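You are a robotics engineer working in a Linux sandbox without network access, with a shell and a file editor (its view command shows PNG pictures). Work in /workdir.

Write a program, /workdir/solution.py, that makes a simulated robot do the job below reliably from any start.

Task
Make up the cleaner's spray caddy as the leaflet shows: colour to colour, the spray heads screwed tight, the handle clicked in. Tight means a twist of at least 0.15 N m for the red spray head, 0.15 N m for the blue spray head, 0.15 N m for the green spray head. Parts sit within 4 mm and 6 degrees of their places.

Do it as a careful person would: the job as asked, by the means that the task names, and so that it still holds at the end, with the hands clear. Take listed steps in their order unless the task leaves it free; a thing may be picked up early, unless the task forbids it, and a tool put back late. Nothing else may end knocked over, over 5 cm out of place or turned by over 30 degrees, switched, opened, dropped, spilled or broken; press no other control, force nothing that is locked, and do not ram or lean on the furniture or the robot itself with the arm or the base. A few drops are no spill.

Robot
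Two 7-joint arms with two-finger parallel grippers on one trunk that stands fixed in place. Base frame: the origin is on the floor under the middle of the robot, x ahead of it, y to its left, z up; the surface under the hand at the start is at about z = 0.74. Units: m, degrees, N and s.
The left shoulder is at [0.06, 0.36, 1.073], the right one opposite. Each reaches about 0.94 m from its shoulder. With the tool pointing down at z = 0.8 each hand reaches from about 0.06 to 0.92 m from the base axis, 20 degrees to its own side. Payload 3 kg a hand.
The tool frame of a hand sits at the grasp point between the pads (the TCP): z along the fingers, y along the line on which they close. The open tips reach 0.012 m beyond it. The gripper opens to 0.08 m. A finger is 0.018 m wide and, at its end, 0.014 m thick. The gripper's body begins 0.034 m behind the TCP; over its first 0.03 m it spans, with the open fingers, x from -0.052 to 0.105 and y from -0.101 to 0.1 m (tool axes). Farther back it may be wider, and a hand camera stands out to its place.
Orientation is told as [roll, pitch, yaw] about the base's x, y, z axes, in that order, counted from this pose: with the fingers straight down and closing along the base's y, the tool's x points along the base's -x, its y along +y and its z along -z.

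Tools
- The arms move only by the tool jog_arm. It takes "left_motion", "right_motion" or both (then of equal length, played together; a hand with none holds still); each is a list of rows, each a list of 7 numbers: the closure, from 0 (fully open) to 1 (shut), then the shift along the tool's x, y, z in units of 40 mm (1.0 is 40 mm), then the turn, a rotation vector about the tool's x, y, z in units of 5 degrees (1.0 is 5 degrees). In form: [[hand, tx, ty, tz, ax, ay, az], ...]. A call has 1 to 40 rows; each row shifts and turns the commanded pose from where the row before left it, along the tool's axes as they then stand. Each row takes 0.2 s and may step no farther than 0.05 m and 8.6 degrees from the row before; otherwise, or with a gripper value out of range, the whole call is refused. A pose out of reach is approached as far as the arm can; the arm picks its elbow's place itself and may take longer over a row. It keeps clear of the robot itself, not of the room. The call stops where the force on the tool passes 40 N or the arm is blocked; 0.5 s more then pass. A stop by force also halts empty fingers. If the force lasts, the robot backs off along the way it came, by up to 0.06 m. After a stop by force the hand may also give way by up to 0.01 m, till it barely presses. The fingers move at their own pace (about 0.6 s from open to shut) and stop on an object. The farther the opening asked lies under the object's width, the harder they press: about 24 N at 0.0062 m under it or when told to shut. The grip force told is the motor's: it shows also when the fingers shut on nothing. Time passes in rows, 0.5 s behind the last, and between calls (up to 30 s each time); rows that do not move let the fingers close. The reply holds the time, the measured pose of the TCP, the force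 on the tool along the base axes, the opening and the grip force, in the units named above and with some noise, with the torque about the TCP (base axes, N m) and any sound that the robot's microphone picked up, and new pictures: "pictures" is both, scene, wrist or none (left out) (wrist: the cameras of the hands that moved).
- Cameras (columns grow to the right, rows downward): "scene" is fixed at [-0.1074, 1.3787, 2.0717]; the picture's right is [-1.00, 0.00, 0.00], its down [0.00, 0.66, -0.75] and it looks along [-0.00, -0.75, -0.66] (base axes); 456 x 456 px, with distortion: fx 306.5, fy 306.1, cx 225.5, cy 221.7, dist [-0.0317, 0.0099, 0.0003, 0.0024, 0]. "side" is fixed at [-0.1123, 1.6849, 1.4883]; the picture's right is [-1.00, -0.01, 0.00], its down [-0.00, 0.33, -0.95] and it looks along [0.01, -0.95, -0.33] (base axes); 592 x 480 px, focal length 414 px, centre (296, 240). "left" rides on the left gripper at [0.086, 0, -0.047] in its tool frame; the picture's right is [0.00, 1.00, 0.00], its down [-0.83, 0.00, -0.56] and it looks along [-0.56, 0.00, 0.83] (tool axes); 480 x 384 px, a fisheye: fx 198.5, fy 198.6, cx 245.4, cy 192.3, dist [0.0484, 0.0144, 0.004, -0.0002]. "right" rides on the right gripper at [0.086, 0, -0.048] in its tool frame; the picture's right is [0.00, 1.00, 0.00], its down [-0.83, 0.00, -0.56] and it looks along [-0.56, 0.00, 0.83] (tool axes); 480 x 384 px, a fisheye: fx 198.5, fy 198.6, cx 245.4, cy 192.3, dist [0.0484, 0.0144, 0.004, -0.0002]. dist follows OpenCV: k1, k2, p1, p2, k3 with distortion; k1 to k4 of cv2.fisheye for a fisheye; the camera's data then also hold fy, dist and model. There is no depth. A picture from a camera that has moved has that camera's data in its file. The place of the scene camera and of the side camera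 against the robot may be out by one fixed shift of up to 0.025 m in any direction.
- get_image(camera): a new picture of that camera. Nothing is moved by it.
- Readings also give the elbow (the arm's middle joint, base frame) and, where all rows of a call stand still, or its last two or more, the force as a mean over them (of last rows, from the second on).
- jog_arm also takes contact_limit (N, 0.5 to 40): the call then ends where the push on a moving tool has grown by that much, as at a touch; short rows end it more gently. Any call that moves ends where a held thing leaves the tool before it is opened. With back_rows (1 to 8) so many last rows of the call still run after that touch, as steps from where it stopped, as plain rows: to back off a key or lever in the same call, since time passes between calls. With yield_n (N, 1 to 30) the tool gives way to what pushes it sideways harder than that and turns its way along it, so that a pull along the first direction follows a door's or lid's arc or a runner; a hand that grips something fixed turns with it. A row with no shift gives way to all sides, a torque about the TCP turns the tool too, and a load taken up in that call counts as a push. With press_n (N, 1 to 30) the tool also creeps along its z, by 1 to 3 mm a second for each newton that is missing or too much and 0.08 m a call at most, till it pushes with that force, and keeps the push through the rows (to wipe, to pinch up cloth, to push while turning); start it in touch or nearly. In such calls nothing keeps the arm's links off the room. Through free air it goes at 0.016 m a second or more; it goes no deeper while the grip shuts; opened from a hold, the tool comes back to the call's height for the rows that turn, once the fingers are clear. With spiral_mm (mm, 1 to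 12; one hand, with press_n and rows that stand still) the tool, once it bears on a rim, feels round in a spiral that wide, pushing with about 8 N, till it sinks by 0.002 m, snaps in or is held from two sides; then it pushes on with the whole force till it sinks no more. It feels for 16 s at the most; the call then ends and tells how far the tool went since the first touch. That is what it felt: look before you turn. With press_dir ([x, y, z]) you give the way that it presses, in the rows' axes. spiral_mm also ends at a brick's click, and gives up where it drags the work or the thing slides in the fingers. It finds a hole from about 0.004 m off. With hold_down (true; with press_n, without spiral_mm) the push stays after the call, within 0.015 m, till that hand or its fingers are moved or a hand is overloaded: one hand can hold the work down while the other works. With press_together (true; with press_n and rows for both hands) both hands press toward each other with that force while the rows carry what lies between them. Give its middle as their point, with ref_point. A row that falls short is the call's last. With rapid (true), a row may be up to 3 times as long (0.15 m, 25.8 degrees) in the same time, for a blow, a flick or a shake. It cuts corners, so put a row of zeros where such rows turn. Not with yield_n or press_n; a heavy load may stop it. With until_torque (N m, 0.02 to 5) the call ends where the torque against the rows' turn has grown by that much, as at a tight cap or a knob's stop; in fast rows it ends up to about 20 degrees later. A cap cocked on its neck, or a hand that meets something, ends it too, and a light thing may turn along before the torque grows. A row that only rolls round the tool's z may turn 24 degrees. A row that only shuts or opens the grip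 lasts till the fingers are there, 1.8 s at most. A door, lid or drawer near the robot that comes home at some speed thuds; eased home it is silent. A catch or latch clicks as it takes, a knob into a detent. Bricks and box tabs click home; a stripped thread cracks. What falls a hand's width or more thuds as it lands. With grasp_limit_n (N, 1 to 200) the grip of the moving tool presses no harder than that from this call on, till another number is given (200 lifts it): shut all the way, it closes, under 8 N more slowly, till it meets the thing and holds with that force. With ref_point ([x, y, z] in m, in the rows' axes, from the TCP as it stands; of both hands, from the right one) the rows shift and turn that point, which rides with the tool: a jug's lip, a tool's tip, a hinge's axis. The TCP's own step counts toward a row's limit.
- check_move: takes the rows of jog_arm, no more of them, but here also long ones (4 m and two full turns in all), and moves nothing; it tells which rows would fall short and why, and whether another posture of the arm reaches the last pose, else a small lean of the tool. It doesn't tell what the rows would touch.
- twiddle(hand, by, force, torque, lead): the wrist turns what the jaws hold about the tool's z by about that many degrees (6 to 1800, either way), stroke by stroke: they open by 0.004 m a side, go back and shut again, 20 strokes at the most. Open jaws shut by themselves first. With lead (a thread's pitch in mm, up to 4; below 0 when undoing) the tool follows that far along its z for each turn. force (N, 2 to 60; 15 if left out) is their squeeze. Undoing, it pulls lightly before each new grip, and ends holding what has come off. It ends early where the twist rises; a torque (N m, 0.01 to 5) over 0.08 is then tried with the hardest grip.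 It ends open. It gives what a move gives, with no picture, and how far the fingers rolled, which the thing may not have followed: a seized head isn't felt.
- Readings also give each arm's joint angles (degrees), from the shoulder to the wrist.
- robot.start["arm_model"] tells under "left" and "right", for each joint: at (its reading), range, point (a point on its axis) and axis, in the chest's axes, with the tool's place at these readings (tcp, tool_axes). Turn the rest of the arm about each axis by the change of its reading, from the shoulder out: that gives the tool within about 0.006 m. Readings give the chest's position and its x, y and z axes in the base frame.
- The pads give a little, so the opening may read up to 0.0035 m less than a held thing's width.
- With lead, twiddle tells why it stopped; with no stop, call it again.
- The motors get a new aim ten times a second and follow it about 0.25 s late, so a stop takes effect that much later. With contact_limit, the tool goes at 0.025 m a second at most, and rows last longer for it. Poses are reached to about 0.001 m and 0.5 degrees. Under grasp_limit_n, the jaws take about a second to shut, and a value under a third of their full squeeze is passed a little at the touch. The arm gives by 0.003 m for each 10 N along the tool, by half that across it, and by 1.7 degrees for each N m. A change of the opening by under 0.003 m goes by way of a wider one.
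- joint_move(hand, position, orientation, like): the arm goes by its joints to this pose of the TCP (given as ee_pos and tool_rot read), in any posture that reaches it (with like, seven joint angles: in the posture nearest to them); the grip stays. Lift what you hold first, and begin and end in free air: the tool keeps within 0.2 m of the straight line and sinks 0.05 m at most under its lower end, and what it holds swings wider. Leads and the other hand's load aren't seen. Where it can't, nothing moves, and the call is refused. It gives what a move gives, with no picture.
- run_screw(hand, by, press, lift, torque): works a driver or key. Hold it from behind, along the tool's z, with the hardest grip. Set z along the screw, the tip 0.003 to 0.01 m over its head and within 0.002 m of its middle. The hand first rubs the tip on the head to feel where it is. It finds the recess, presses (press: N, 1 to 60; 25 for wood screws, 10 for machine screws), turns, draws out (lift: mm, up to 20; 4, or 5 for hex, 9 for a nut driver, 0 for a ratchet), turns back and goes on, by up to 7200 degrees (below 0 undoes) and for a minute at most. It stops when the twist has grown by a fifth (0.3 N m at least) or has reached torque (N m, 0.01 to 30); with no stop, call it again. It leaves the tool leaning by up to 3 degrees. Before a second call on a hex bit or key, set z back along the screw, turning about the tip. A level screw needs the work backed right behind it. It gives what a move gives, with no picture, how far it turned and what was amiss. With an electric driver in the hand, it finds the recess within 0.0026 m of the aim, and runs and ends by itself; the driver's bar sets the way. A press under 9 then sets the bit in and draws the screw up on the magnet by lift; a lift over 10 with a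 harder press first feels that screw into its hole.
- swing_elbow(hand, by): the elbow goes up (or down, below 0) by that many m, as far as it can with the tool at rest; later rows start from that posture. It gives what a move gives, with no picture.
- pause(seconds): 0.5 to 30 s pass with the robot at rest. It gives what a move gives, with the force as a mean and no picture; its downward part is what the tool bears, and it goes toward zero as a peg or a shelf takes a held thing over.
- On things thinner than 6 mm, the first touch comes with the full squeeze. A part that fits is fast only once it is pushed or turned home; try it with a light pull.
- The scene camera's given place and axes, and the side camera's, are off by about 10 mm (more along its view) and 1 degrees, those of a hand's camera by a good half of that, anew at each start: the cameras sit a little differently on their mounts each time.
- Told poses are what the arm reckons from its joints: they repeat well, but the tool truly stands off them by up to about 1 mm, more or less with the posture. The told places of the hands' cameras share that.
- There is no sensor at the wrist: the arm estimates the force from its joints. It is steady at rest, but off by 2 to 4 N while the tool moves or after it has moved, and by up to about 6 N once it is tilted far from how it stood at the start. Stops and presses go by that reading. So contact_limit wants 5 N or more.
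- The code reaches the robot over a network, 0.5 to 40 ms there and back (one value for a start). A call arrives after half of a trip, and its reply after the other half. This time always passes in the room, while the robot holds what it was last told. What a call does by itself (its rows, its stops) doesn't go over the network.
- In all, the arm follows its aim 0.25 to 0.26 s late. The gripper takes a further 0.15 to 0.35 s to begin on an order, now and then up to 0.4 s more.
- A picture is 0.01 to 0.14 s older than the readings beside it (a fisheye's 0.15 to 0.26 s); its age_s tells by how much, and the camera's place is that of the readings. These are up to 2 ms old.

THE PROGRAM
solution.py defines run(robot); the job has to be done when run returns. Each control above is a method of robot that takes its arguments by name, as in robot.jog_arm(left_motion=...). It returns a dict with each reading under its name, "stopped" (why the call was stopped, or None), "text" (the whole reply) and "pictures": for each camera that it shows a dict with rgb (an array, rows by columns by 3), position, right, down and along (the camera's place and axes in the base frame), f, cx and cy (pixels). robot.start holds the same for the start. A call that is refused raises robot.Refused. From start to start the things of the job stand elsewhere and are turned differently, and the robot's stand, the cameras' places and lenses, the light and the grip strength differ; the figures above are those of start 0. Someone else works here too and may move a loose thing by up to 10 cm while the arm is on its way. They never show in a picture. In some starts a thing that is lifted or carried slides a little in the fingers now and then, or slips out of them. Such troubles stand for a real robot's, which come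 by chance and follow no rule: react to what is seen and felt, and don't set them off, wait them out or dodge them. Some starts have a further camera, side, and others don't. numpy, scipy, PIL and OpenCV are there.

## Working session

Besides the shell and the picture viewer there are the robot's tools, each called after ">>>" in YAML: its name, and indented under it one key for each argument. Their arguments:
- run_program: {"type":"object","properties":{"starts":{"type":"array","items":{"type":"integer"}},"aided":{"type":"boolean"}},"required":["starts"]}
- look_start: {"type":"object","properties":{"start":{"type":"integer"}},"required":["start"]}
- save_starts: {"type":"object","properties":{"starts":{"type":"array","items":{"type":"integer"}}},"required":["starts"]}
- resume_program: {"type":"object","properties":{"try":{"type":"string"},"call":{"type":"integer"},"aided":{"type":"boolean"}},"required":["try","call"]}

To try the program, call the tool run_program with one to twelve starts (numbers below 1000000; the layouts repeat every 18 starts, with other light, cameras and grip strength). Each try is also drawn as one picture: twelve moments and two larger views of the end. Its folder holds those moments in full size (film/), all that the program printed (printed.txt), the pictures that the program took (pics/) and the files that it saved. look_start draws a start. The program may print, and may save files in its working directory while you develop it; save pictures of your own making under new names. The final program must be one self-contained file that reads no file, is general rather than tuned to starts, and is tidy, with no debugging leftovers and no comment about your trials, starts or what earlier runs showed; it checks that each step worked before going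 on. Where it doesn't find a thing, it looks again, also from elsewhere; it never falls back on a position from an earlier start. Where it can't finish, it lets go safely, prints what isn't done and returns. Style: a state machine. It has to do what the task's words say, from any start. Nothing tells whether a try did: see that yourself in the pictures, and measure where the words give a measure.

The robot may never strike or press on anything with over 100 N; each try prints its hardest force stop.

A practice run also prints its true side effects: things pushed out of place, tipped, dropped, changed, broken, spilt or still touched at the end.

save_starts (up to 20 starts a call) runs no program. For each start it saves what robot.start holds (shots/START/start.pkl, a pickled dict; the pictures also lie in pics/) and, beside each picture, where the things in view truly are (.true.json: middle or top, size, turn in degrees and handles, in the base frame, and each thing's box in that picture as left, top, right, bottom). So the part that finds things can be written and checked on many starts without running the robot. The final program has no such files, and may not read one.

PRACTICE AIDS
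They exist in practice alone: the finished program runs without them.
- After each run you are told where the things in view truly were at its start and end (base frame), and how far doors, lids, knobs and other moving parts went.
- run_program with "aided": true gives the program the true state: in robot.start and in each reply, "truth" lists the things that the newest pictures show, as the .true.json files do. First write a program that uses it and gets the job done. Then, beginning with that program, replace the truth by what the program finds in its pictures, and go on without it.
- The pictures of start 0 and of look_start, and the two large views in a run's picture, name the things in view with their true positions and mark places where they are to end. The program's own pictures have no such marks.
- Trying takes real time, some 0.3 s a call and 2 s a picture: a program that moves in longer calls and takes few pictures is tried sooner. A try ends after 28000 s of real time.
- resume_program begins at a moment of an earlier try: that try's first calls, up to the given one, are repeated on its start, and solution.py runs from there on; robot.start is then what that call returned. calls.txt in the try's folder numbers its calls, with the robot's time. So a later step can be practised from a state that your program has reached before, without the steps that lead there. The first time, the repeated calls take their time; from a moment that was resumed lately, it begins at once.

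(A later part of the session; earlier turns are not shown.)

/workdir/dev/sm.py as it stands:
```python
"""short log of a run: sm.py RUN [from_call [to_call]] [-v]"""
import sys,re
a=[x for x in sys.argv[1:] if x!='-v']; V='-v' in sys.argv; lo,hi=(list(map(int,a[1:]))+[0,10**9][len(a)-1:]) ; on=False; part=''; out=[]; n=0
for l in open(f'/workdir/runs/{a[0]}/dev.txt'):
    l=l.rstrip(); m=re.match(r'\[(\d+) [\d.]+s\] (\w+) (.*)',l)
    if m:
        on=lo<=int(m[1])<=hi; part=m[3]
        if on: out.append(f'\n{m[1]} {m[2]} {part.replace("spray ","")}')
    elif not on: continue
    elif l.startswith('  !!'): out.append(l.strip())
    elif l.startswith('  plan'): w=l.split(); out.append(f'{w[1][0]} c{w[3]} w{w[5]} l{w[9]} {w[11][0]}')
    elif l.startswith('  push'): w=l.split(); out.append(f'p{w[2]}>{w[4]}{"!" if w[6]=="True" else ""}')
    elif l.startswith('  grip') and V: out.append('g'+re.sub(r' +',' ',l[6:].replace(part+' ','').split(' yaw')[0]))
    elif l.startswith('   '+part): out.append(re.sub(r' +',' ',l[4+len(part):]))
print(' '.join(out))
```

>>> run_program:
  starts: [49,53,54,55,56,57,58,59,60,61,62,63]
  aided: true

```text
start 49: the program ran to its end; ended at 1186 s after 581 calls; force stops 0; side effects: none; picture: runs/027_start49/film.png
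truly, at the start (base frame, m): spray caddy middle [0.613, -0.14, 0.761], turned -93.0 degrees; red label bottle middle [0.762, -0.189, 0.806], turned 135.0 degrees; red refill middle [0.673, -0.375, 0.803], turned -90.0 degrees; blue label bottle middle [0.442, -0.022, 0.806], turned 147.0 degrees; blue refill middle [0.543, -0.375, 0.803], turned -90.0 degrees; green label bottle middle [0.476, -0.127, 0.806], turned -147.0 degrees; green refill middle [0.608, -0.375, 0.803], turned -90.0 degrees; keyboard brush middle [0.738, -0.375, 0.81], turned -90.0 degrees; small yellow squeegee middle [0.75, -0.46, 0.801], turned 0.0 degrees; red spray head middle [0.432, 0.211, 0.769], turned 63.0 degrees; blue spray head middle [0.797, 0.203, 0.769], turned 69.0 degrees; green spray head middle [0.41, 0.09, 0.769], turned -24.0 degrees; black carrying handle middle [0.595, -0.46, 0.817], turned 0.0 degrees; thumb nut middle [0.575, 0.29, 0.748], turned 90.0 degrees; thumb nut middle [0.635, 0.29, 0.748], turned 90.0 degrees; yellow network insert middle [0.695, 0.29, 0.755], turned -90.0 degrees
truly, at the end (base frame, m): spray caddy middle [0.613, -0.14, 0.761], turned -93.0 degrees; red label bottle middle [0.578, -0.028, 0.812], turned -4.0 degrees; red refill middle [0.577, -0.028, 0.837], turned -120.0 degrees; blue label bottle middle [0.572, -0.138, 0.812], turned -94.0 degrees; blue refill middle [0.572, -0.138, 0.837], turned -26.0 degrees; green label bottle middle [0.567, -0.247, 0.812], turned -94.0 degrees; green refill middle [0.567, -0.248, 0.837], turned 12.0 degrees; keyboard brush middle [0.676, -0.032, 0.811], turned -168.0 degrees; small yellow squeegee middle [0.666, -0.242, 0.802], turned 88.0 degrees; red spray head middle [0.564, -0.027, 0.894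], turned -93.0 degrees; blue spray head middle [0.559, -0.137, 0.894], turned -93.0 degrees; green spray head middle [0.553, -0.247, 0.894], turned -94.0 degrees; black carrying handle middle [0.636, -0.141, 0.824], turned 87.0 degrees; white charger middle [0.59, 0.37, 0.775], turned 0.0 degrees; socket trough middle [0.58, 0.62, 0.766], turned -90.0 degrees
PUT_IN: the red bottle has slipped out of the fingers
PUT_IN: the brush has slipped out of the fingers
The caddy is made up.

start 53: the program ran to its end; ended at 1487 s after 733 calls; force stops 0; side effects: none; picture: runs/027_start53/film.png
truly, at the start (base frame, m): spray caddy middle [0.653, -0.031, 0.761], turned -83.0 degrees; red label bottle middle [0.49, 0.071, 0.806], turned 144.0 degrees; red refill middle [0.722, -0.225, 0.803], turned -90.0 degrees; blue label bottle middle [0.781, 0.221, 0.806], turned -97.0 degrees; blue refill middle [0.592, -0.225, 0.803], turned -90.0 degrees; green label bottle middle [0.544, 0.209, 0.806], turned -12.0 degrees; green refill middle [0.658, -0.225, 0.803], turned -90.0 degrees; keyboard brush middle [0.787, -0.225, 0.81], turned -90.0 degrees; small yellow squeegee middle [0.8, -0.31, 0.801], turned 0.0 degrees; red spray head middle [0.7, 0.381, 0.769], turned 66.0 degrees; blue spray head middle [0.648, 0.197, 0.769], turned -126.0 degrees; green spray head middle [0.787, -0.018, 0.769], turned 175.0 degrees; black carrying handle middle [0.645, -0.31, 0.817], turned 0.0 degrees; thumb nut middle [0.625, 0.44, 0.748], turned 90.0 degrees; thumb nut middle [0.685, 0.44, 0.748], turned 90.0 degrees; white charger middle [0.64, 0.52, 0.775], turned 0.0 degrees
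truly, at the end (base frame, m): spray caddy middle [0.65, -0.031, 0.761], turned -80.0 degrees; red label bottle middle [0.591, 0.071, 0.812], turned -171.0 degrees; red refill middle [0.591, 0.071, 0.837], turned 88.0 degrees; blue label bottle middle [0.61, -0.038, 0.812], turned -172.0 degrees; blue refill middle [0.609, -0.039, 0.837], turned 151.0 degrees; green label bottle middle [0.629, -0.146, 0.812], turned 8.0 degrees; green refill middle [0.628, -0.146, 0.837], turned -28.0 degrees; keyboard brush middle [0.687, 0.088, 0.811], turned -56.0 degrees; small yellow squeegee middle [0.724, -0.119, 0.802], turned 100.0 degrees; red spray head middle [0.578, 0.068, 0.894], turned -78.0 degrees; blue spray head middle [0.596, -0.041, 0.894], turned -77.0 degrees; green spray head middle [0.615, -0.148, 0.894], turned -81.0 degrees; black carrying handle middle [0.673, -0.027, 0.824], turned -80.0 degrees; white charger middle [0.64, 0.52, 0.775], turned 0.0 degrees; thumb nut middle [0.625, 0.44, 0.748], turned 90.0 degrees
PUT_IN: the blue bottle has slipped out of the fingers
PUT_IN: the green spray head is not seen to sit in its place
PUT_IN: the squeegee has slipped out of the fingers
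The caddy is made up.

start 54: the program ran to its end; ended at 1689 s after 802 calls; force stops 0; side effects: none; picture: runs/027_start54/film.png
truly, at the start (base frame, m): spray caddy middle [0.602, -0.114, 0.761], turned 166.0 degrees; red label bottle middle [0.651, 0.174, 0.806], turned -76.0 degrees; red refill middle [0.722, -0.275, 0.803], turned -90.0 degrees; blue label bottle middle [0.732, 0.082, 0.806], turned -176.0 degrees; blue refill middle [0.592, -0.275, 0.803], turned -90.0 degrees; green label bottle middle [0.473, 0.135, 0.806], turned 98.0 degrees; green refill middle [0.658, -0.275, 0.803], turned -90.0 degrees; keyboard brush middle [0.788, -0.275, 0.81], turned -90.0 degrees; small yellow squeegee middle [0.8, -0.36, 0.801], turned 0.0 degrees; red spray head middle [0.82, 0.185, 0.769], turned 79.0 degrees; blue spray head middle [0.755, 0.334, 0.769], turned 66.0 degrees; green spray head middle [0.816, 0.05, 0.769], turned -101.0 degrees; black carrying handle middle [0.645, -0.36, 0.817], turned 0.0 degrees; thumb nut middle [0.625, 0.39, 0.748], turned 90.0 degrees; thumb nut middle [0.685, 0.39, 0.748], turned 90.0 degrees; yellow network insert middle [0.745, 0.39, 0.755], turned -90.0 degrees
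truly, at the end (base frame, m): spray caddy middle [0.602, -0.114, 0.761], turned 166.0 degrees; red label bottle middle [0.719, -0.101, 0.812], turned -106.0 degrees; red refill middle [0.718, -0.101, 0.837], turned 40.0 degrees; blue label bottle middle [0.612, -0.074, 0.812], turned -106.0 degrees; blue refill middle [0.612, -0.074, 0.837], turned 17.0 degrees; green label bottle middle [0.506, -0.048, 0.812], turned 164.0 degrees; green refill middle [0.506, -0.048, 0.837], turned -79.0 degrees; keyboard brush middle [0.695, -0.196, 0.811], turned 142.0 degrees; small yellow squeegee middle [0.819, -0.224, 0.746], turned 15.0 degrees; red spray head middle [0.722, -0.087, 0.894], turned 166.0 degrees; blue spray head middle [0.616, -0.061, 0.894], turned 166.0 degrees; green spray head middle [0.509, -0.034, 0.894], turned 167.0 degrees; black carrying handle middle [0.597, -0.136, 0.824], turned -14.0 degrees; leaflet middle [0.974, -0.05, 0.873], turned -90.0 degrees; white charger middle [0.64, 0.47, 0.775], turned 0.0 degrees
PUT_IN: the green refill has slipped out of the fingers
PUT_IN: the squeegee has slipped out of the fingers
PICK: no grasp brings the squeegee to its place
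DRAG: no hand gets at the squeegee
DRAG: no hand gets at the squeegee
DRAG: no hand gets at the squeegee
 dev cap

start 55: the program ran to its end; ended at 1708 s after 814 calls; force stops 0; side effects: none; picture: runs/027_start55/film.png
truly, at the start (base frame, m): spray caddy middle [0.536, 0.05, 0.761], turned 47.0 degrees; red label bottle middle [0.658, 0.281, 0.806], turned 75.0 degrees; red refill middle [0.722, -0.175, 0.803], turned -90.0 degrees; blue label bottle middle [0.769, 0.206, 0.806], turned -170.0 degrees; blue refill middle [0.592, -0.175, 0.803], turned -90.0 degrees; green label bottle middle [0.523, 0.368, 0.806], turned 27.0 degrees; green refill middle [0.658, -0.175, 0.803], turned -90.0 degrees; keyboard brush middle [0.787, -0.175, 0.81], turned -90.0 degrees; small yellow squeegee middle [0.8, -0.26, 0.801], turned 0.0 degrees; red spray head middle [0.674, 0.423, 0.769], turned 70.0 degrees; blue spray head middle [0.797, 0.437, 0.769], turned -91.0 degrees; green spray head middle [0.791, 0.088, 0.769], turned -8.0 degrees; black carrying handle middle [0.645, -0.26, 0.817], turned 0.0 degrees; thumb nut middle [0.625, 0.49, 0.748], turned 90.0 degrees; thumb nut middle [0.685, 0.49, 0.748], turned 90.0 degrees; white charger middle [0.64, 0.57, 0.775], turned 0.0 degrees
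truly, at the end (base frame, m): spray caddy middle [0.532, 0.047, 0.761], turned 56.0 degrees; red label bottle middle [0.503, -0.067, 0.812], turned -35.0 degrees; red refill middle [0.503, -0.067, 0.837], turned -108.0 degrees; blue label bottle middle [0.566, 0.024, 0.812], turned 54.0 degrees; blue refill middle [0.566, 0.024, 0.837], turned 33.0 degrees; green label bottle middle [0.628, 0.114, 0.812], turned -126.0 degrees; green refill middle [0.627, 0.114, 0.837], turned 33.0 degrees; keyboard brush middle [0.423, -0.012, 0.811], turned -31.0 degrees; small yellow squeegee middle [0.725, -0.217, 0.768], turned -125.0 degrees; red spray head middle [0.515, -0.074, 0.894], turned 57.0 degrees; blue spray head middle [0.576, 0.015, 0.894], turned 51.0 degrees; green spray head middle [0.639, 0.107, 0.894], turned 56.0 degrees; black carrying handle middle [0.513, 0.06, 0.824], turned 56.0 degrees; white charger middle [0.64, 0.57, 0.775], turned 0.0 degrees; leaflet middle [0.977, 0.087, 0.873], turned -91.0 degrees; thumb nut middle [0.625, 0.49, 0.748], turned 90.0 degrees
PUT_IN: the green refill has slipped out of the fingers
PUT_IN: the blue spray head is not seen to sit in its place
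PUT_IN: the squeegee has slipped out of the fingers
PICK: no grasp brings the squeegee to its place
DRAG: no hand gets at the squeegee
DRAG: no hand gets at the squeegee
DRAG: no hand gets at the squeegee
 dev cap

start 56: the program ran to its end; ended at 2093 s after 975 calls; force stops 0; side effects: none; picture: runs/027_start56/film.png
truly, at the start (base frame, m): spray caddy middle [0.545, 0.039, 0.761], turned -163.0 degrees; red label bottle middle [0.656, 0.216, 0.806], turned -18.0 degrees; red refill middle [0.673, -0.175, 0.803], turned -90.0 degrees; blue label bottle middle [0.753, 0.248, 0.806], turned -46.0 degrees; blue refill middle [0.543, -0.175, 0.803], turned -90.0 degrees; green label bottle middle [0.425, 0.218, 0.806], turned -56.0 degrees; green refill middle [0.608, -0.175, 0.803], turned -90.0 degrees; keyboard brush middle [0.738, -0.175, 0.81], turned -90.0 degrees; small yellow squeegee middle [0.75, -0.26, 0.801], turned 0.0 degrees; red spray head middle [0.909, 0.305, 0.769], turned -85.0 degrees; blue spray head middle [0.697, 0.291, 0.755], turned 140.0 degrees; green spray head middle [0.528, 0.256, 0.769], turned 104.0 degrees; black carrying handle middle [0.595, -0.26, 0.817], turned 0.0 degrees; thumb nut middle [0.575, 0.49, 0.748], turned 90.0 degrees; thumb nut middle [0.635, 0.49, 0.748], turned 90.0 degrees; white charger middle [0.59, 0.57, 0.775], turned 0.0 degrees
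truly, at the end (base frame, m): spray caddy middle [0.556, 0.028, 0.761], turned -154.0 degrees; red label bottle middle [0.637, 0.113, 0.812], turned -66.0 degrees; red refill middle [0.637, 0.113, 0.837], turned -84.0 degrees; blue label bottle middle [0.538, 0.065, 0.812], turned -66.0 degrees; blue refill middle [0.538, 0.066, 0.837], turned 80.0 degrees; green label bottle middle [0.439, 0.017, 0.812], turned 114.0 degrees; green refill middle [0.438, 0.018, 0.837], turned -21.0 degrees; keyboard brush middle [0.679, 0.026, 0.811], turned -90.0 degrees; small yellow squeegee middle [0.49, -0.066, 0.802], turned 26.0 degrees; red spray head middle [0.631, 0.126, 0.894], turned -157.0 degrees; blue spray head middle [0.532, 0.078, 0.894], turned -156.0 degrees; green spray head middle [0.433, 0.03, 0.894], turned -155.0 degrees; black carrying handle middle [0.566, 0.008, 0.824], turned 26.0 degrees; white charger middle [0.59, 0.57, 0.775], turned 0.0 degrees; thumb nut middle [0.575, 0.49, 0.748], turned 90.0 degrees; black charger middle [0.665, 0.57, 0.78], turned 0.0 degrees
PUT_IN: the blue bottle has slipped out of the fingers
PUT_IN: the red spray head is not seen to sit in its place
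PICK: no grasp brings the blue spray head to its place
SET_ASIDE: the blue spray head has slipped out of the fingers
PUT_IN: the brush has slipped out of the fingers
The caddy is made up.

start 57: the program ran to its end; ended at 972 s after 406 calls; force stops 0; side effects: none; picture: runs/027_start57/film.png
truly, at the start (base frame, m): spray caddy middle [0.684, -0.02, 0.761], turned -91.0 degrees; red label bottle middle [0.603, 0.207, 0.806], turned -165.0 degrees; red refill middle [0.722, -0.225, 0.803], turned -90.0 degrees; blue label bottle middle [0.814, 0.025, 0.806], turned 102.0 degrees; blue refill middle [0.592, -0.225, 0.803], turned -90.0 degrees; green label bottle middle [0.482, 0.062, 0.806], turned -19.0 degrees; green refill middle [0.658, -0.225, 0.803], turned -90.0 degrees; keyboard brush middle [0.787, -0.225, 0.81], turned -90.0 degrees; small yellow squeegee middle [0.8, -0.31, 0.801], turned 0.0 degrees; red spray head middle [0.501, 0.33, 0.769], turned 163.0 degrees; blue spray head middle [0.513, 0.225, 0.769], turned 7.0 degrees; green spray head middle [0.723, 0.203, 0.769], turned 81.0 degrees; black carrying handle middle [0.645, -0.31, 0.817], turned 0.0 degrees; thumb nut middle [0.625, 0.44, 0.748], turned 90.0 degrees; thumb nut middle [0.685, 0.44, 0.748], turned 90.0 degrees; yellow network insert middle [0.745, 0.44, 0.755], turned -90.0 degrees
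truly, at the end (base frame, m): spray caddy middle [0.684, -0.02, 0.761], turned -91.0 degrees; red label bottle middle [0.645, 0.091, 0.812], turned 88.0 degrees; red refill middle [0.645, 0.091, 0.837], turned -29.0 degrees; blue label bottle middle [0.643, -0.019, 0.812], turned 179.0 degrees; blue refill middle [0.643, -0.019, 0.837], turned 52.0 degrees; green label bottle middle [0.641, -0.13, 0.812], turned -91.0 degrees; green refill middle [0.641, -0.191, 0.749], turned 84.0 degrees; keyboard brush middle [0.787, -0.225, 0.81], turned -90.0 degrees; small yellow squeegee middle [0.8, -0.31, 0.801], turned 0.0 degrees; red spray head middle [0.501, 0.33, 0.769], turned 163.0 degrees; blue spray head middle [0.513, 0.225, 0.769], turned 7.0 degrees; green spray head middle [0.723, 0.203, 0.769], turned 81.0 degrees; black carrying handle middle [0.645, -0.31, 0.817], turned 0.0 degrees; leaflet middle [0.98, 0.011, 0.873], turned -90.0 degrees; white charger middle [0.64, 0.52, 0.775], turned 0.0 degrees; thumb nut middle [0.625, 0.44, 0.748], turned 90.0 degrees
PUT_IN: the green refill has slipped out of the fingers
PICK: no grasp brings the green refill to its place
DRAG: no hand gets at the green refill
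DRAG: no hand gets at the green refill
DRAG: no hand gets at the green refill
 dev cap

start 58: the program ran to its end; ended at 1561 s after 762 calls; force stops 0; side effects: none; picture: runs/027_start58/film.png
truly, at the start (base frame, m): spray caddy middle [0.591, -0.014, 0.761], turned -89.0 degrees; red label bottle middle [0.48, 0.187, 0.806], turned 174.0 degrees; red refill middle [0.673, -0.225, 0.803], turned -90.0 degrees; blue label bottle middle [0.461, 0.087, 0.806], turned -22.0 degrees; blue refill middle [0.543, -0.225, 0.803], turned -90.0 degrees; green label bottle middle [0.642, 0.208, 0.806], turned -128.0 degrees; green refill middle [0.608, -0.225, 0.803], turned -90.0 degrees; keyboard brush middle [0.738, -0.225, 0.81], turned -90.0 degrees; small yellow squeegee middle [0.75, -0.31, 0.801], turned 0.0 degrees; red spray head middle [0.725, 0.061, 0.769], turned 180.0 degrees; blue spray head middle [0.839, 0.31, 0.769], turned 94.0 degrees; green spray head middle [0.733, 0.146, 0.769], turned 88.0 degrees; black carrying handle middle [0.595, -0.31, 0.817], turned 0.0 degrees
truly, at the end (base frame, m): spray caddy middle [0.584, -0.011, 0.761], turned -84.0 degrees; red label bottle middle [0.532, 0.094, 0.812], turned 96.0 degrees; red refill middle [0.531, 0.094, 0.837], turned 75.0 degrees; blue label bottle middle [0.544, -0.015, 0.812], turned 95.0 degrees; blue refill middle [0.543, -0.015, 0.837], turned -71.0 degrees; green label bottle middle [0.556, -0.125, 0.812], turned -175.0 degrees; green refill middle [0.557, -0.125, 0.837], turned -23.0 degrees; keyboard brush middle [0.629, 0.105, 0.811], turned 18.0 degrees; small yellow squeegee middle [0.652, -0.104, 0.802], turned 96.0 degrees; red spray head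 middle [0.518, 0.091, 0.894], turned -81.0 degrees; blue spray head middle [0.53, -0.017, 0.894], turned -84.0 degrees; green spray head middle [0.542, -0.125, 0.894], turned -87.0 degrees; black carrying handle middle [0.607, -0.008, 0.824], turned 97.0 degrees; white charger middle [0.59, 0.52, 0.775], turned 0.0 degrees; thumb nut middle [0.575, 0.44, 0.748], turned 90.0 degrees; black charger middle [0.665, 0.52, 0.78], turned 0.0 degrees
PUT_IN: the red bottle has slipped out of the fingers
PUT_IN: the green spray head has slipped out of the fingers
PUT_IN: the green spray head is not seen to sit in its place
PUT_IN: the squeegee has slipped out of the fingers
The caddy is made up.

start 59: the program ran to its end; ended at 2348 s after 1020 calls; force stops 0; side effects: caddy squeegee on the floor; picture: runs/027_start59/film.png
truly, at the start (base frame, m): spray caddy middle [0.514, -0.015, 0.761], turned -101.0 degrees; red label bottle middle [0.737, 0.049, 0.806], turned -31.0 degrees; red refill middle [0.673, -0.225, 0.803], turned -90.0 degrees; blue label bottle middle [0.685, 0.18, 0.806], turned -116.0 degrees; blue refill middle [0.543, -0.225, 0.803], turned -90.0 degrees; green label bottle middle [0.433, 0.233, 0.806], turned 153.0 degrees; green refill middle [0.608, -0.225, 0.803], turned -90.0 degrees; keyboard brush middle [0.738, -0.225, 0.81], turned -90.0 degrees; small yellow squeegee middle [0.75, -0.31, 0.801], turned 0.0 degrees; red spray head middle [0.554, 0.21, 0.769], turned 154.0 degrees; blue spray head middle [0.614, 0.37, 0.755], turned -84.0 degrees; green spray head middle [0.909, 0.233, 0.769], turned 76.0 degrees; black carrying handle middle [0.595, -0.31, 0.817], turned 0.0 degrees; thumb nut middle [0.575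, 0.44, 0.748], turned 90.0 degrees; thumb nut middle [0.636, 0.442, 0.748], turned 95.0 degrees; yellow network insert middle [0.695, 0.44, 0.755], turned -90.0 degrees
truly, at the end (base frame, m): spray caddy middle [0.523, -0.014, 0.761], turned -94.0 degrees; red label bottle middle [0.49, 0.099, 0.812], turned 174.0 degrees; red refill middle [0.49, 0.098, 0.837], turned 106.0 degrees; blue label bottle middle [0.482, -0.011, 0.812], turned -95.0 degrees; blue refill middle [0.482, -0.011, 0.837], turned -70.0 degrees; green label bottle middle [0.474, -0.121, 0.812], turned 84.0 degrees; green refill middle [0.474, -0.121, 0.837], turned -92.0 degrees; keyboard brush middle [0.737, -0.225, 0.81], turned -92.0 degrees; small yellow squeegee middle [0.608, -0.866, 0.006], turned -25.0 degrees; red spray head middle [0.476, 0.1, 0.894], turned -97.0 degrees; blue spray head middle [0.468, -0.01, 0.894], turned -93.0 degrees; green spray head middle [0.461, -0.12, 0.894], turned -94.0 degrees; black carrying handle middle [0.546, -0.016, 0.824], turned 86.0 degrees; white charger middle [0.59, 0.52, 0.775], turned 0.0 degrees; leaflet middle [0.928, -0.039, 0.873], turned -91.0 degrees; thumb nut middle [0.575, 0.44, 0.748], turned 90.0 degrees
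PUT_IN: the green refill has slipped out of the fingers
PUT_IN: the red spray head is not seen to sit in its place
PUT_IN: the squeegee has slipped out of the fingers
SURVEY: the squeegee is not to be seen
SURVEY: the squeegee is not to be seen
SURVEY: the squeegee is not to be seen
SURVEY: the squeegee is not to be seen
SURVEY: the squeegee is not to be seen
SURVEY: the squeegee is not to be seen
SURVEY: the squeegee is not to be seen
 dev cap

start 60: the program ran to its end; ended at 1382 s after 716 calls; force stops 0; side effects: none; picture: runs/027_start60/film.png
truly, at the start (base frame, m): spray caddy middle [0.72, -0.029, 0.761], turned -85.0 degrees; red label bottle middle [0.554, 0.0, 0.806], turned 24.0 degrees; red refill middle [0.773, -0.225, 0.803], turned -90.0 degrees; blue label bottle middle [0.843, 0.234, 0.806], turned 37.0 degrees; blue refill middle [0.643, -0.225, 0.803], turned -90.0 degrees; green label bottle middle [0.64, 0.206, 0.806], turned -135.0 degrees; green refill middle [0.708, -0.225, 0.803], turned -90.0 degrees; keyboard brush middle [0.838, -0.225, 0.81], turned -90.0 degrees; small yellow squeegee middle [0.85, -0.31, 0.801], turned 0.0 degrees; red spray head middle [0.71, 0.392, 0.755], turned 93.0 degrees; blue spray head middle [0.47, 0.262, 0.769], turned -16.0 degrees; green spray head middle [0.749, 0.202, 0.769], turned -47.0 degrees; black carrying handle middle [0.695, -0.31, 0.817], turned 0.0 degrees; thumb nut middle [0.675, 0.441, 0.748], turned 92.0 degrees; thumb nut middle [0.735, 0.44, 0.748], turned 90.0 degrees
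truly, at the end (base frame, m): spray caddy middle [0.719, -0.028, 0.761], turned -85.0 degrees; red label bottle middle [0.669, 0.078, 0.812], turned -86.0 degrees; red refill middle [0.668, 0.078, 0.837], turned -114.0 degrees; blue label bottle middle [0.678, -0.032, 0.812], turned 94.0 degrees; blue refill middle [0.678, -0.032, 0.837], turned 157.0 degrees; green label bottle middle [0.688, -0.142, 0.812], turned -87.0 degrees; green refill middle [0.688, -0.142, 0.837], turned 68.0 degrees; keyboard brush middle [0.767, 0.086, 0.811], turned 160.0 degrees; small yellow squeegee middle [0.785, -0.124, 0.802], turned 95.0 degrees; red spray head middle [0.655, 0.076, 0.894], turned -83.0 degrees; blue spray head middle [0.665, -0.034, 0.894], turned -84.0 degrees; green spray head middle [0.674, -0.143, 0.894], turned -86.0 degrees; black carrying handle middle [0.742, -0.026, 0.824], turned 95.0 degrees
PUT_IN: the green refill has slipped out of the fingers
PUT_IN: the red spray head does not go in
PUT_IN: the brush has slipped out of the fingers
The caddy is made up.

start 61: the program ran to its end; ended at 944 s after 464 calls; force stops 0; side effects: none; picture: runs/027_start61/film.png
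truly, at the start (base frame, m): spray caddy middle [0.503, -0.049, 0.761], turned 148.0 degrees; red label bottle middle [0.388, 0.287, 0.806], turned 63.0 degrees; red refill middle [0.723, -0.225, 0.803], turned -90.0 degrees; blue label bottle middle [0.606, 0.193, 0.806], turned 83.0 degrees; blue refill middle [0.593, -0.225, 0.803], turned -90.0 degrees; green label bottle middle [0.413, 0.153, 0.806], turned -141.0 degrees; green refill middle [0.658, -0.225, 0.803], turned -90.0 degrees; keyboard brush middle [0.788, -0.225, 0.81], turned -90.0 degrees; small yellow squeegee middle [0.8, -0.31, 0.801], turned 0.0 degrees; red spray head middle [0.786, 0.163, 0.769], turned -87.0 degrees; blue spray head middle [0.775, 0.061, 0.769], turned 176.0 degrees; green spray head middle [0.842, 0.237, 0.769], turned 91.0 degrees; black carrying handle middle [0.645, -0.31, 0.817], turned 0.0 degrees; thumb nut middle [0.625, 0.44, 0.748], turned 90.0 degrees; thumb nut middle [0.685, 0.44, 0.748], turned 90.0 degrees; yellow network insert middle [0.745, 0.44, 0.755], turned -90.0 degrees
truly, at the end (base frame, m): spray caddy middle [0.503, -0.049, 0.761], turned 148.0 degrees; red label bottle middle [0.618, -0.073, 0.812], turned -32.0 degrees; red refill middle [0.723, -0.225, 0.803], turned -90.0 degrees; blue label bottle middle [0.525, -0.014, 0.812], turned 58.0 degrees; blue refill middle [0.593, -0.225, 0.803], turned -90.0 degrees; green label bottle middle [0.336, 0.171, 0.766], turned 39.0 degrees; green refill middle [0.658, -0.225, 0.803], turned -90.0 degrees; keyboard brush middle [0.788, -0.225, 0.81], turned -90.0 degrees; small yellow squeegee middle [0.8, -0.31, 0.801], turned 0.0 degrees; red spray head middle [0.786, 0.163, 0.769], turned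 -87.0 degrees; blue spray head middle [0.775, 0.061, 0.769], turned 176.0 degrees; green spray head middle [0.842, 0.237, 0.769], turned 91.0 degrees; black carrying handle middle [0.645, -0.31, 0.817], turned 0.0 degrees
PUT_IN: the green bottle has slipped out of the fingers
SURVEY: the left arm did not get there: a pose was out of reach
SURVEY: the left arm did not get there: a pose was out of reach
SURVEY: the left arm did not get there: a pose was out of reach
SURVEY: the left arm did not get there: a pose was out of reach
SURVEY: the left arm did not get there: a pose was out of reach
SURVEY: the left arm did not get there: a pose was out of reach
SURVEY: the left arm did not get there: a pose was out of reach
 dev cap

start 62: the program ran to its end; ended at 1969 s after 917 calls; force stops 0; side effects: none; picture: runs/027_start62/film.png
truly, at the start (base frame, m): spray caddy middle [0.7, -0.082, 0.761], turned -92.0 degrees; red label bottle middle [0.848, -0.1, 0.806], turned -98.0 degrees; red refill middle [0.773, -0.325, 0.803], turned -90.0 degrees; blue label bottle middle [0.84, -0.189, 0.806], turned 26.0 degrees; blue refill middle [0.643, -0.325, 0.803], turned -90.0 degrees; green label bottle middle [0.765, 0.136, 0.806], turned -165.0 degrees; green refill middle [0.708, -0.325, 0.803], turned -90.0 degrees; keyboard brush middle [0.838, -0.325, 0.81], turned -90.0 degrees; small yellow squeegee middle [0.85, -0.41, 0.801], turned 0.0 degrees; red spray head middle [0.555, 0.058, 0.769], turned 133.0 degrees; blue spray head middle [0.86, 0.113, 0.769], turned 160.0 degrees; green spray head middle [0.574, 0.145, 0.769], turned 93.0 degrees; black carrying handle middle [0.695, -0.41, 0.817], turned 0.0 degrees; thumb nut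 middle [0.675, 0.34, 0.748], turned 90.0 degrees
truly, at the end (base frame, m): spray caddy middle [0.703, -0.082, 0.761], turned -82.0 degrees; red label bottle middle [0.648, 0.022, 0.812], turned -82.0 degrees; red refill middle [0.647, 0.022, 0.837], turned -38.0 degrees; blue label bottle middle [0.662, -0.087, 0.812], turned 96.0 degrees; blue refill middle [0.662, -0.087, 0.837], turned -171.0 degrees; green label bottle middle [0.677, -0.196, 0.812], turned -174.0 degrees; green refill middle [0.677, -0.195, 0.837], turned 140.0 degrees; keyboard brush middle [0.745, 0.035, 0.811], turned -65.0 degrees; small yellow squeegee middle [0.773, -0.172, 0.802], turned 98.0 degrees; red spray head middle [0.634, 0.02, 0.894], turned -81.0 degrees; blue spray head middle [0.648, -0.088, 0.894], turned -87.0 degrees; green spray head middle [0.663, -0.198, 0.894], turned -80.0 degrees; black carrying handle middle [0.725, -0.078, 0.824], turned 98.0 degrees
PUT_IN: the green bottle has slipped out of the fingers
PICK: no grasp brings the green bottle to its place
PUT_IN: the blue spray head is not seen to sit in its place
PICK: the green spray head is no longer where it was
PUT_IN: the brush has slipped out of the fingers
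The caddy is made up.

start 63: the program ran to its end; ended at 1091 s after 455 calls; force stops 0; side effects: none; picture: runs/027_start63/film.png
truly, at the start (base frame, m): spray caddy middle [0.481, -0.148, 0.761], turned -175.0 degrees; red label bottle middle [0.511, 0.075, 0.806], turned 40.0 degrees; red refill middle [0.723, -0.275, 0.803], turned -90.0 degrees; blue label bottle middle [0.665, 0.121, 0.806], turned 130.0 degrees; blue refill middle [0.593, -0.275, 0.803], turned -90.0 degrees; green label bottle middle [0.695, -0.031, 0.806], turned -73.0 degrees; green refill middle [0.658, -0.275, 0.803], turned -90.0 degrees; keyboard brush middle [0.788, -0.275, 0.81], turned -90.0 degrees; small yellow squeegee middle [0.8, -0.36, 0.801], turned 0.0 degrees; red spray head middle [0.652, 0.243, 0.777], turned -54.0 degrees; blue spray head middle [0.482, 0.202, 0.769], turned 118.0 degrees; green spray head middle [0.744, 0.238, 0.777], turned 24.0 degrees; black carrying handle middle [0.645, -0.36, 0.817], turned 0.0 degrees; thumb nut middle [0.625, 0.39, 0.748], turned 90.0 degrees; thumb nut middle [0.685, 0.39, 0.748], turned 90.0 degrees; yellow network insert middle [0.745, 0.39, 0.755], turned -90.0 degrees
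truly, at the end (base frame, m): spray caddy middle [0.481, -0.148, 0.761], turned -175.0 degrees; red label bottle middle [0.587, -0.099, 0.812], turned 95.0 degrees; red refill middle [0.588, -0.099, 0.837], turned -41.0 degrees; blue label bottle middle [0.479, -0.108, 0.812], turned -86.0 degrees; blue refill middle [0.479, -0.109, 0.837], turned 73.0 degrees; green label bottle middle [0.369, -0.116, 0.812], turned 94.0 degrees; green refill middle [0.569, -0.238, 0.749], turned 95.0 degrees; keyboard brush middle [0.788, -0.275, 0.81], turned -90.0 degrees; small yellow squeegee middle [0.8, -0.36, 0.801], turned 0.0 degrees; red spray head middle [0.652, 0.243, 0.777], turned -54.0 degrees; blue spray head middle [0.482, 0.202, 0.769], turned 118.0 degrees; green spray head middle [0.744, 0.238, 0.777], turned 24.0 degrees; black carrying handle middle [0.645, -0.36, 0.817], turned 0.0 degrees; white charger middle [0.64, 0.47, 0.775], turned 0.0 degrees
PUT_IN: the blue bottle has slipped out of the fingers
PUT_IN: the green refill has slipped out of the fingers
PICK: no grasp brings the green refill to its place
DRAG: no hand gets at the green refill
DRAG: no hand gets at the green refill
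DRAG: no hand gets at the green refill
 dev cap
```

```bash
cd /workdir/dev; cp -r src /tmp/src027; python3 sm.py 027_start55 | grep -A8 "not seen to sit" | grep -v RECOVER | cut -c1-170; python3 sm.py 027_start55 | grep "SCREW blue" | tail -1; grep -h "tight" ../runs/027_start55/dev.txt ../runs/027_start62/dev.txt; python3 sm.py 027_start61 | grep -m1 "out of reach" | cut -c1-60
```

```text
321 PUT_IN blue head p40.0>39.1 !! [332] the blue spray head is not seen to sit in its place err [-0.1 -0.1 1. ] tilt 0.4/0 yaw -41.1/-41.0 foot 0.871 
334 SURVEY blue head err [-0.4 -0.1 0.4] tilt 0.4/0 yaw -41.3/-41.0 foot 0.871 
378 PICK blue head p45.0>44.8 l c1.9 w24 l0 T err [0.4 0.4 1.3] tilt 0.4/0 yaw -26.4/-27.0 foot 0.924 
394 PUT_IN blue head p40.0>31.1! p13.3>3.7! p13.3>11.9 err [0.5 0.4 1.1] tilt 0.5/0 yaw -17.7/-18.0 foot 0.871 
421 SCREW blue head p45.0>45.7 err [-0.1 0.7 1. ] tilt 0.1/0 yaw 128.4/128.0 foot 0.869 
429 SCREW blue head p45.0>44.8 err [-1.1 -0. 0.6] tilt 0.1/0 yaw -51.3/-51.0 foot 0.868 
437 SCREW blue head p45.0>44.8 err [-0.7 -0.3 1.3] tilt 0.1/0 yaw 129.1/129.0 foot 0.866 
445 SCREW blue head p45.0>45.4 err [ 0.7 -0.4 1.3] tilt 0.1/0 yaw -4.1/-4.0 foot 0.865 
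454 SCREW blue head p45.0>44.9 err [ 0.6 -0. 0.7] tilt 0.1/0 yaw -39.5/-39.0 foot 0.865 
  > The red spray head is tight: 0.40 N m after 736 degrees.
  > The blue spray head is tight: 0.39 N m after 742 degrees.
  > The green spray head is tight: 0.51 N m after 736 degrees.
  > The red spray head is tight: 0.54 N m after 737 degrees.
  > The blue spray head is tight: 0.69 N m after 742 degrees.
  > The green spray head is tight: 0.44 N m after 735 degrees.
103 SURVEY green bottle !! [154] the left arm did not get th
```

```bash
cd /workdir; ls; ls dev dev/src; wc -l dev/src/*
```

```text
dev
pics
runs
shots
solution.py
start0
view
dev:
ba.py
build.py
c1.py
c2.py
cal10.npy
cam.py
d1.py
d2.py
d3.py
d4.py
d5.py
dr.py
e1.py
e2.py
e3.py
e4.py
e5.py
e6.py
e7.py
e8.py
e9.py
ed.py
env.py
f0.py
f1.py
f2.py
f3.py
f4.py
g1.py
g10.py
g11.py
g2.py
g3.py
g4.py
g5.py
g6.py
g7.py
g8.py
g9.py
hooks.py
hop.py
k1.py
k2.py
k3.py
k4.py
k5.py
k6.py
l1.py
l2.py
layouts.py
lint.py
logs.py
mont.py
p1.py
p2.py
p3.py
p4.py
p5.py
p6.py
par.sh
rec.py
replay.py
s1.py
s2.py
shapefit.py
sl.py
sm.py
src
st.py
t1.py
t2.py
t3.py
t4.py
t5.py
t6.py
t7.py
t8.py
t9.py
truth.py
tx.py
x1.py
x2.py
x3.py
x4.py
xlib.py
xlib2.py

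dev/src:
00_base.py
10_shapes.py
20_vision.py
30_search.py
40_arm.py
50_plan.py
60_kit.py
70_job.py
   100 dev/src/00_base.py
   239 dev/src/10_shapes.py
   308 dev/src/20_vision.py
   323 dev/src/30_search.py
   225 dev/src/40_arm.py
   259 dev/src/50_plan.py
   230 dev/src/60_kit.py
   463 dev/src/70_job.py
  2147 total
```

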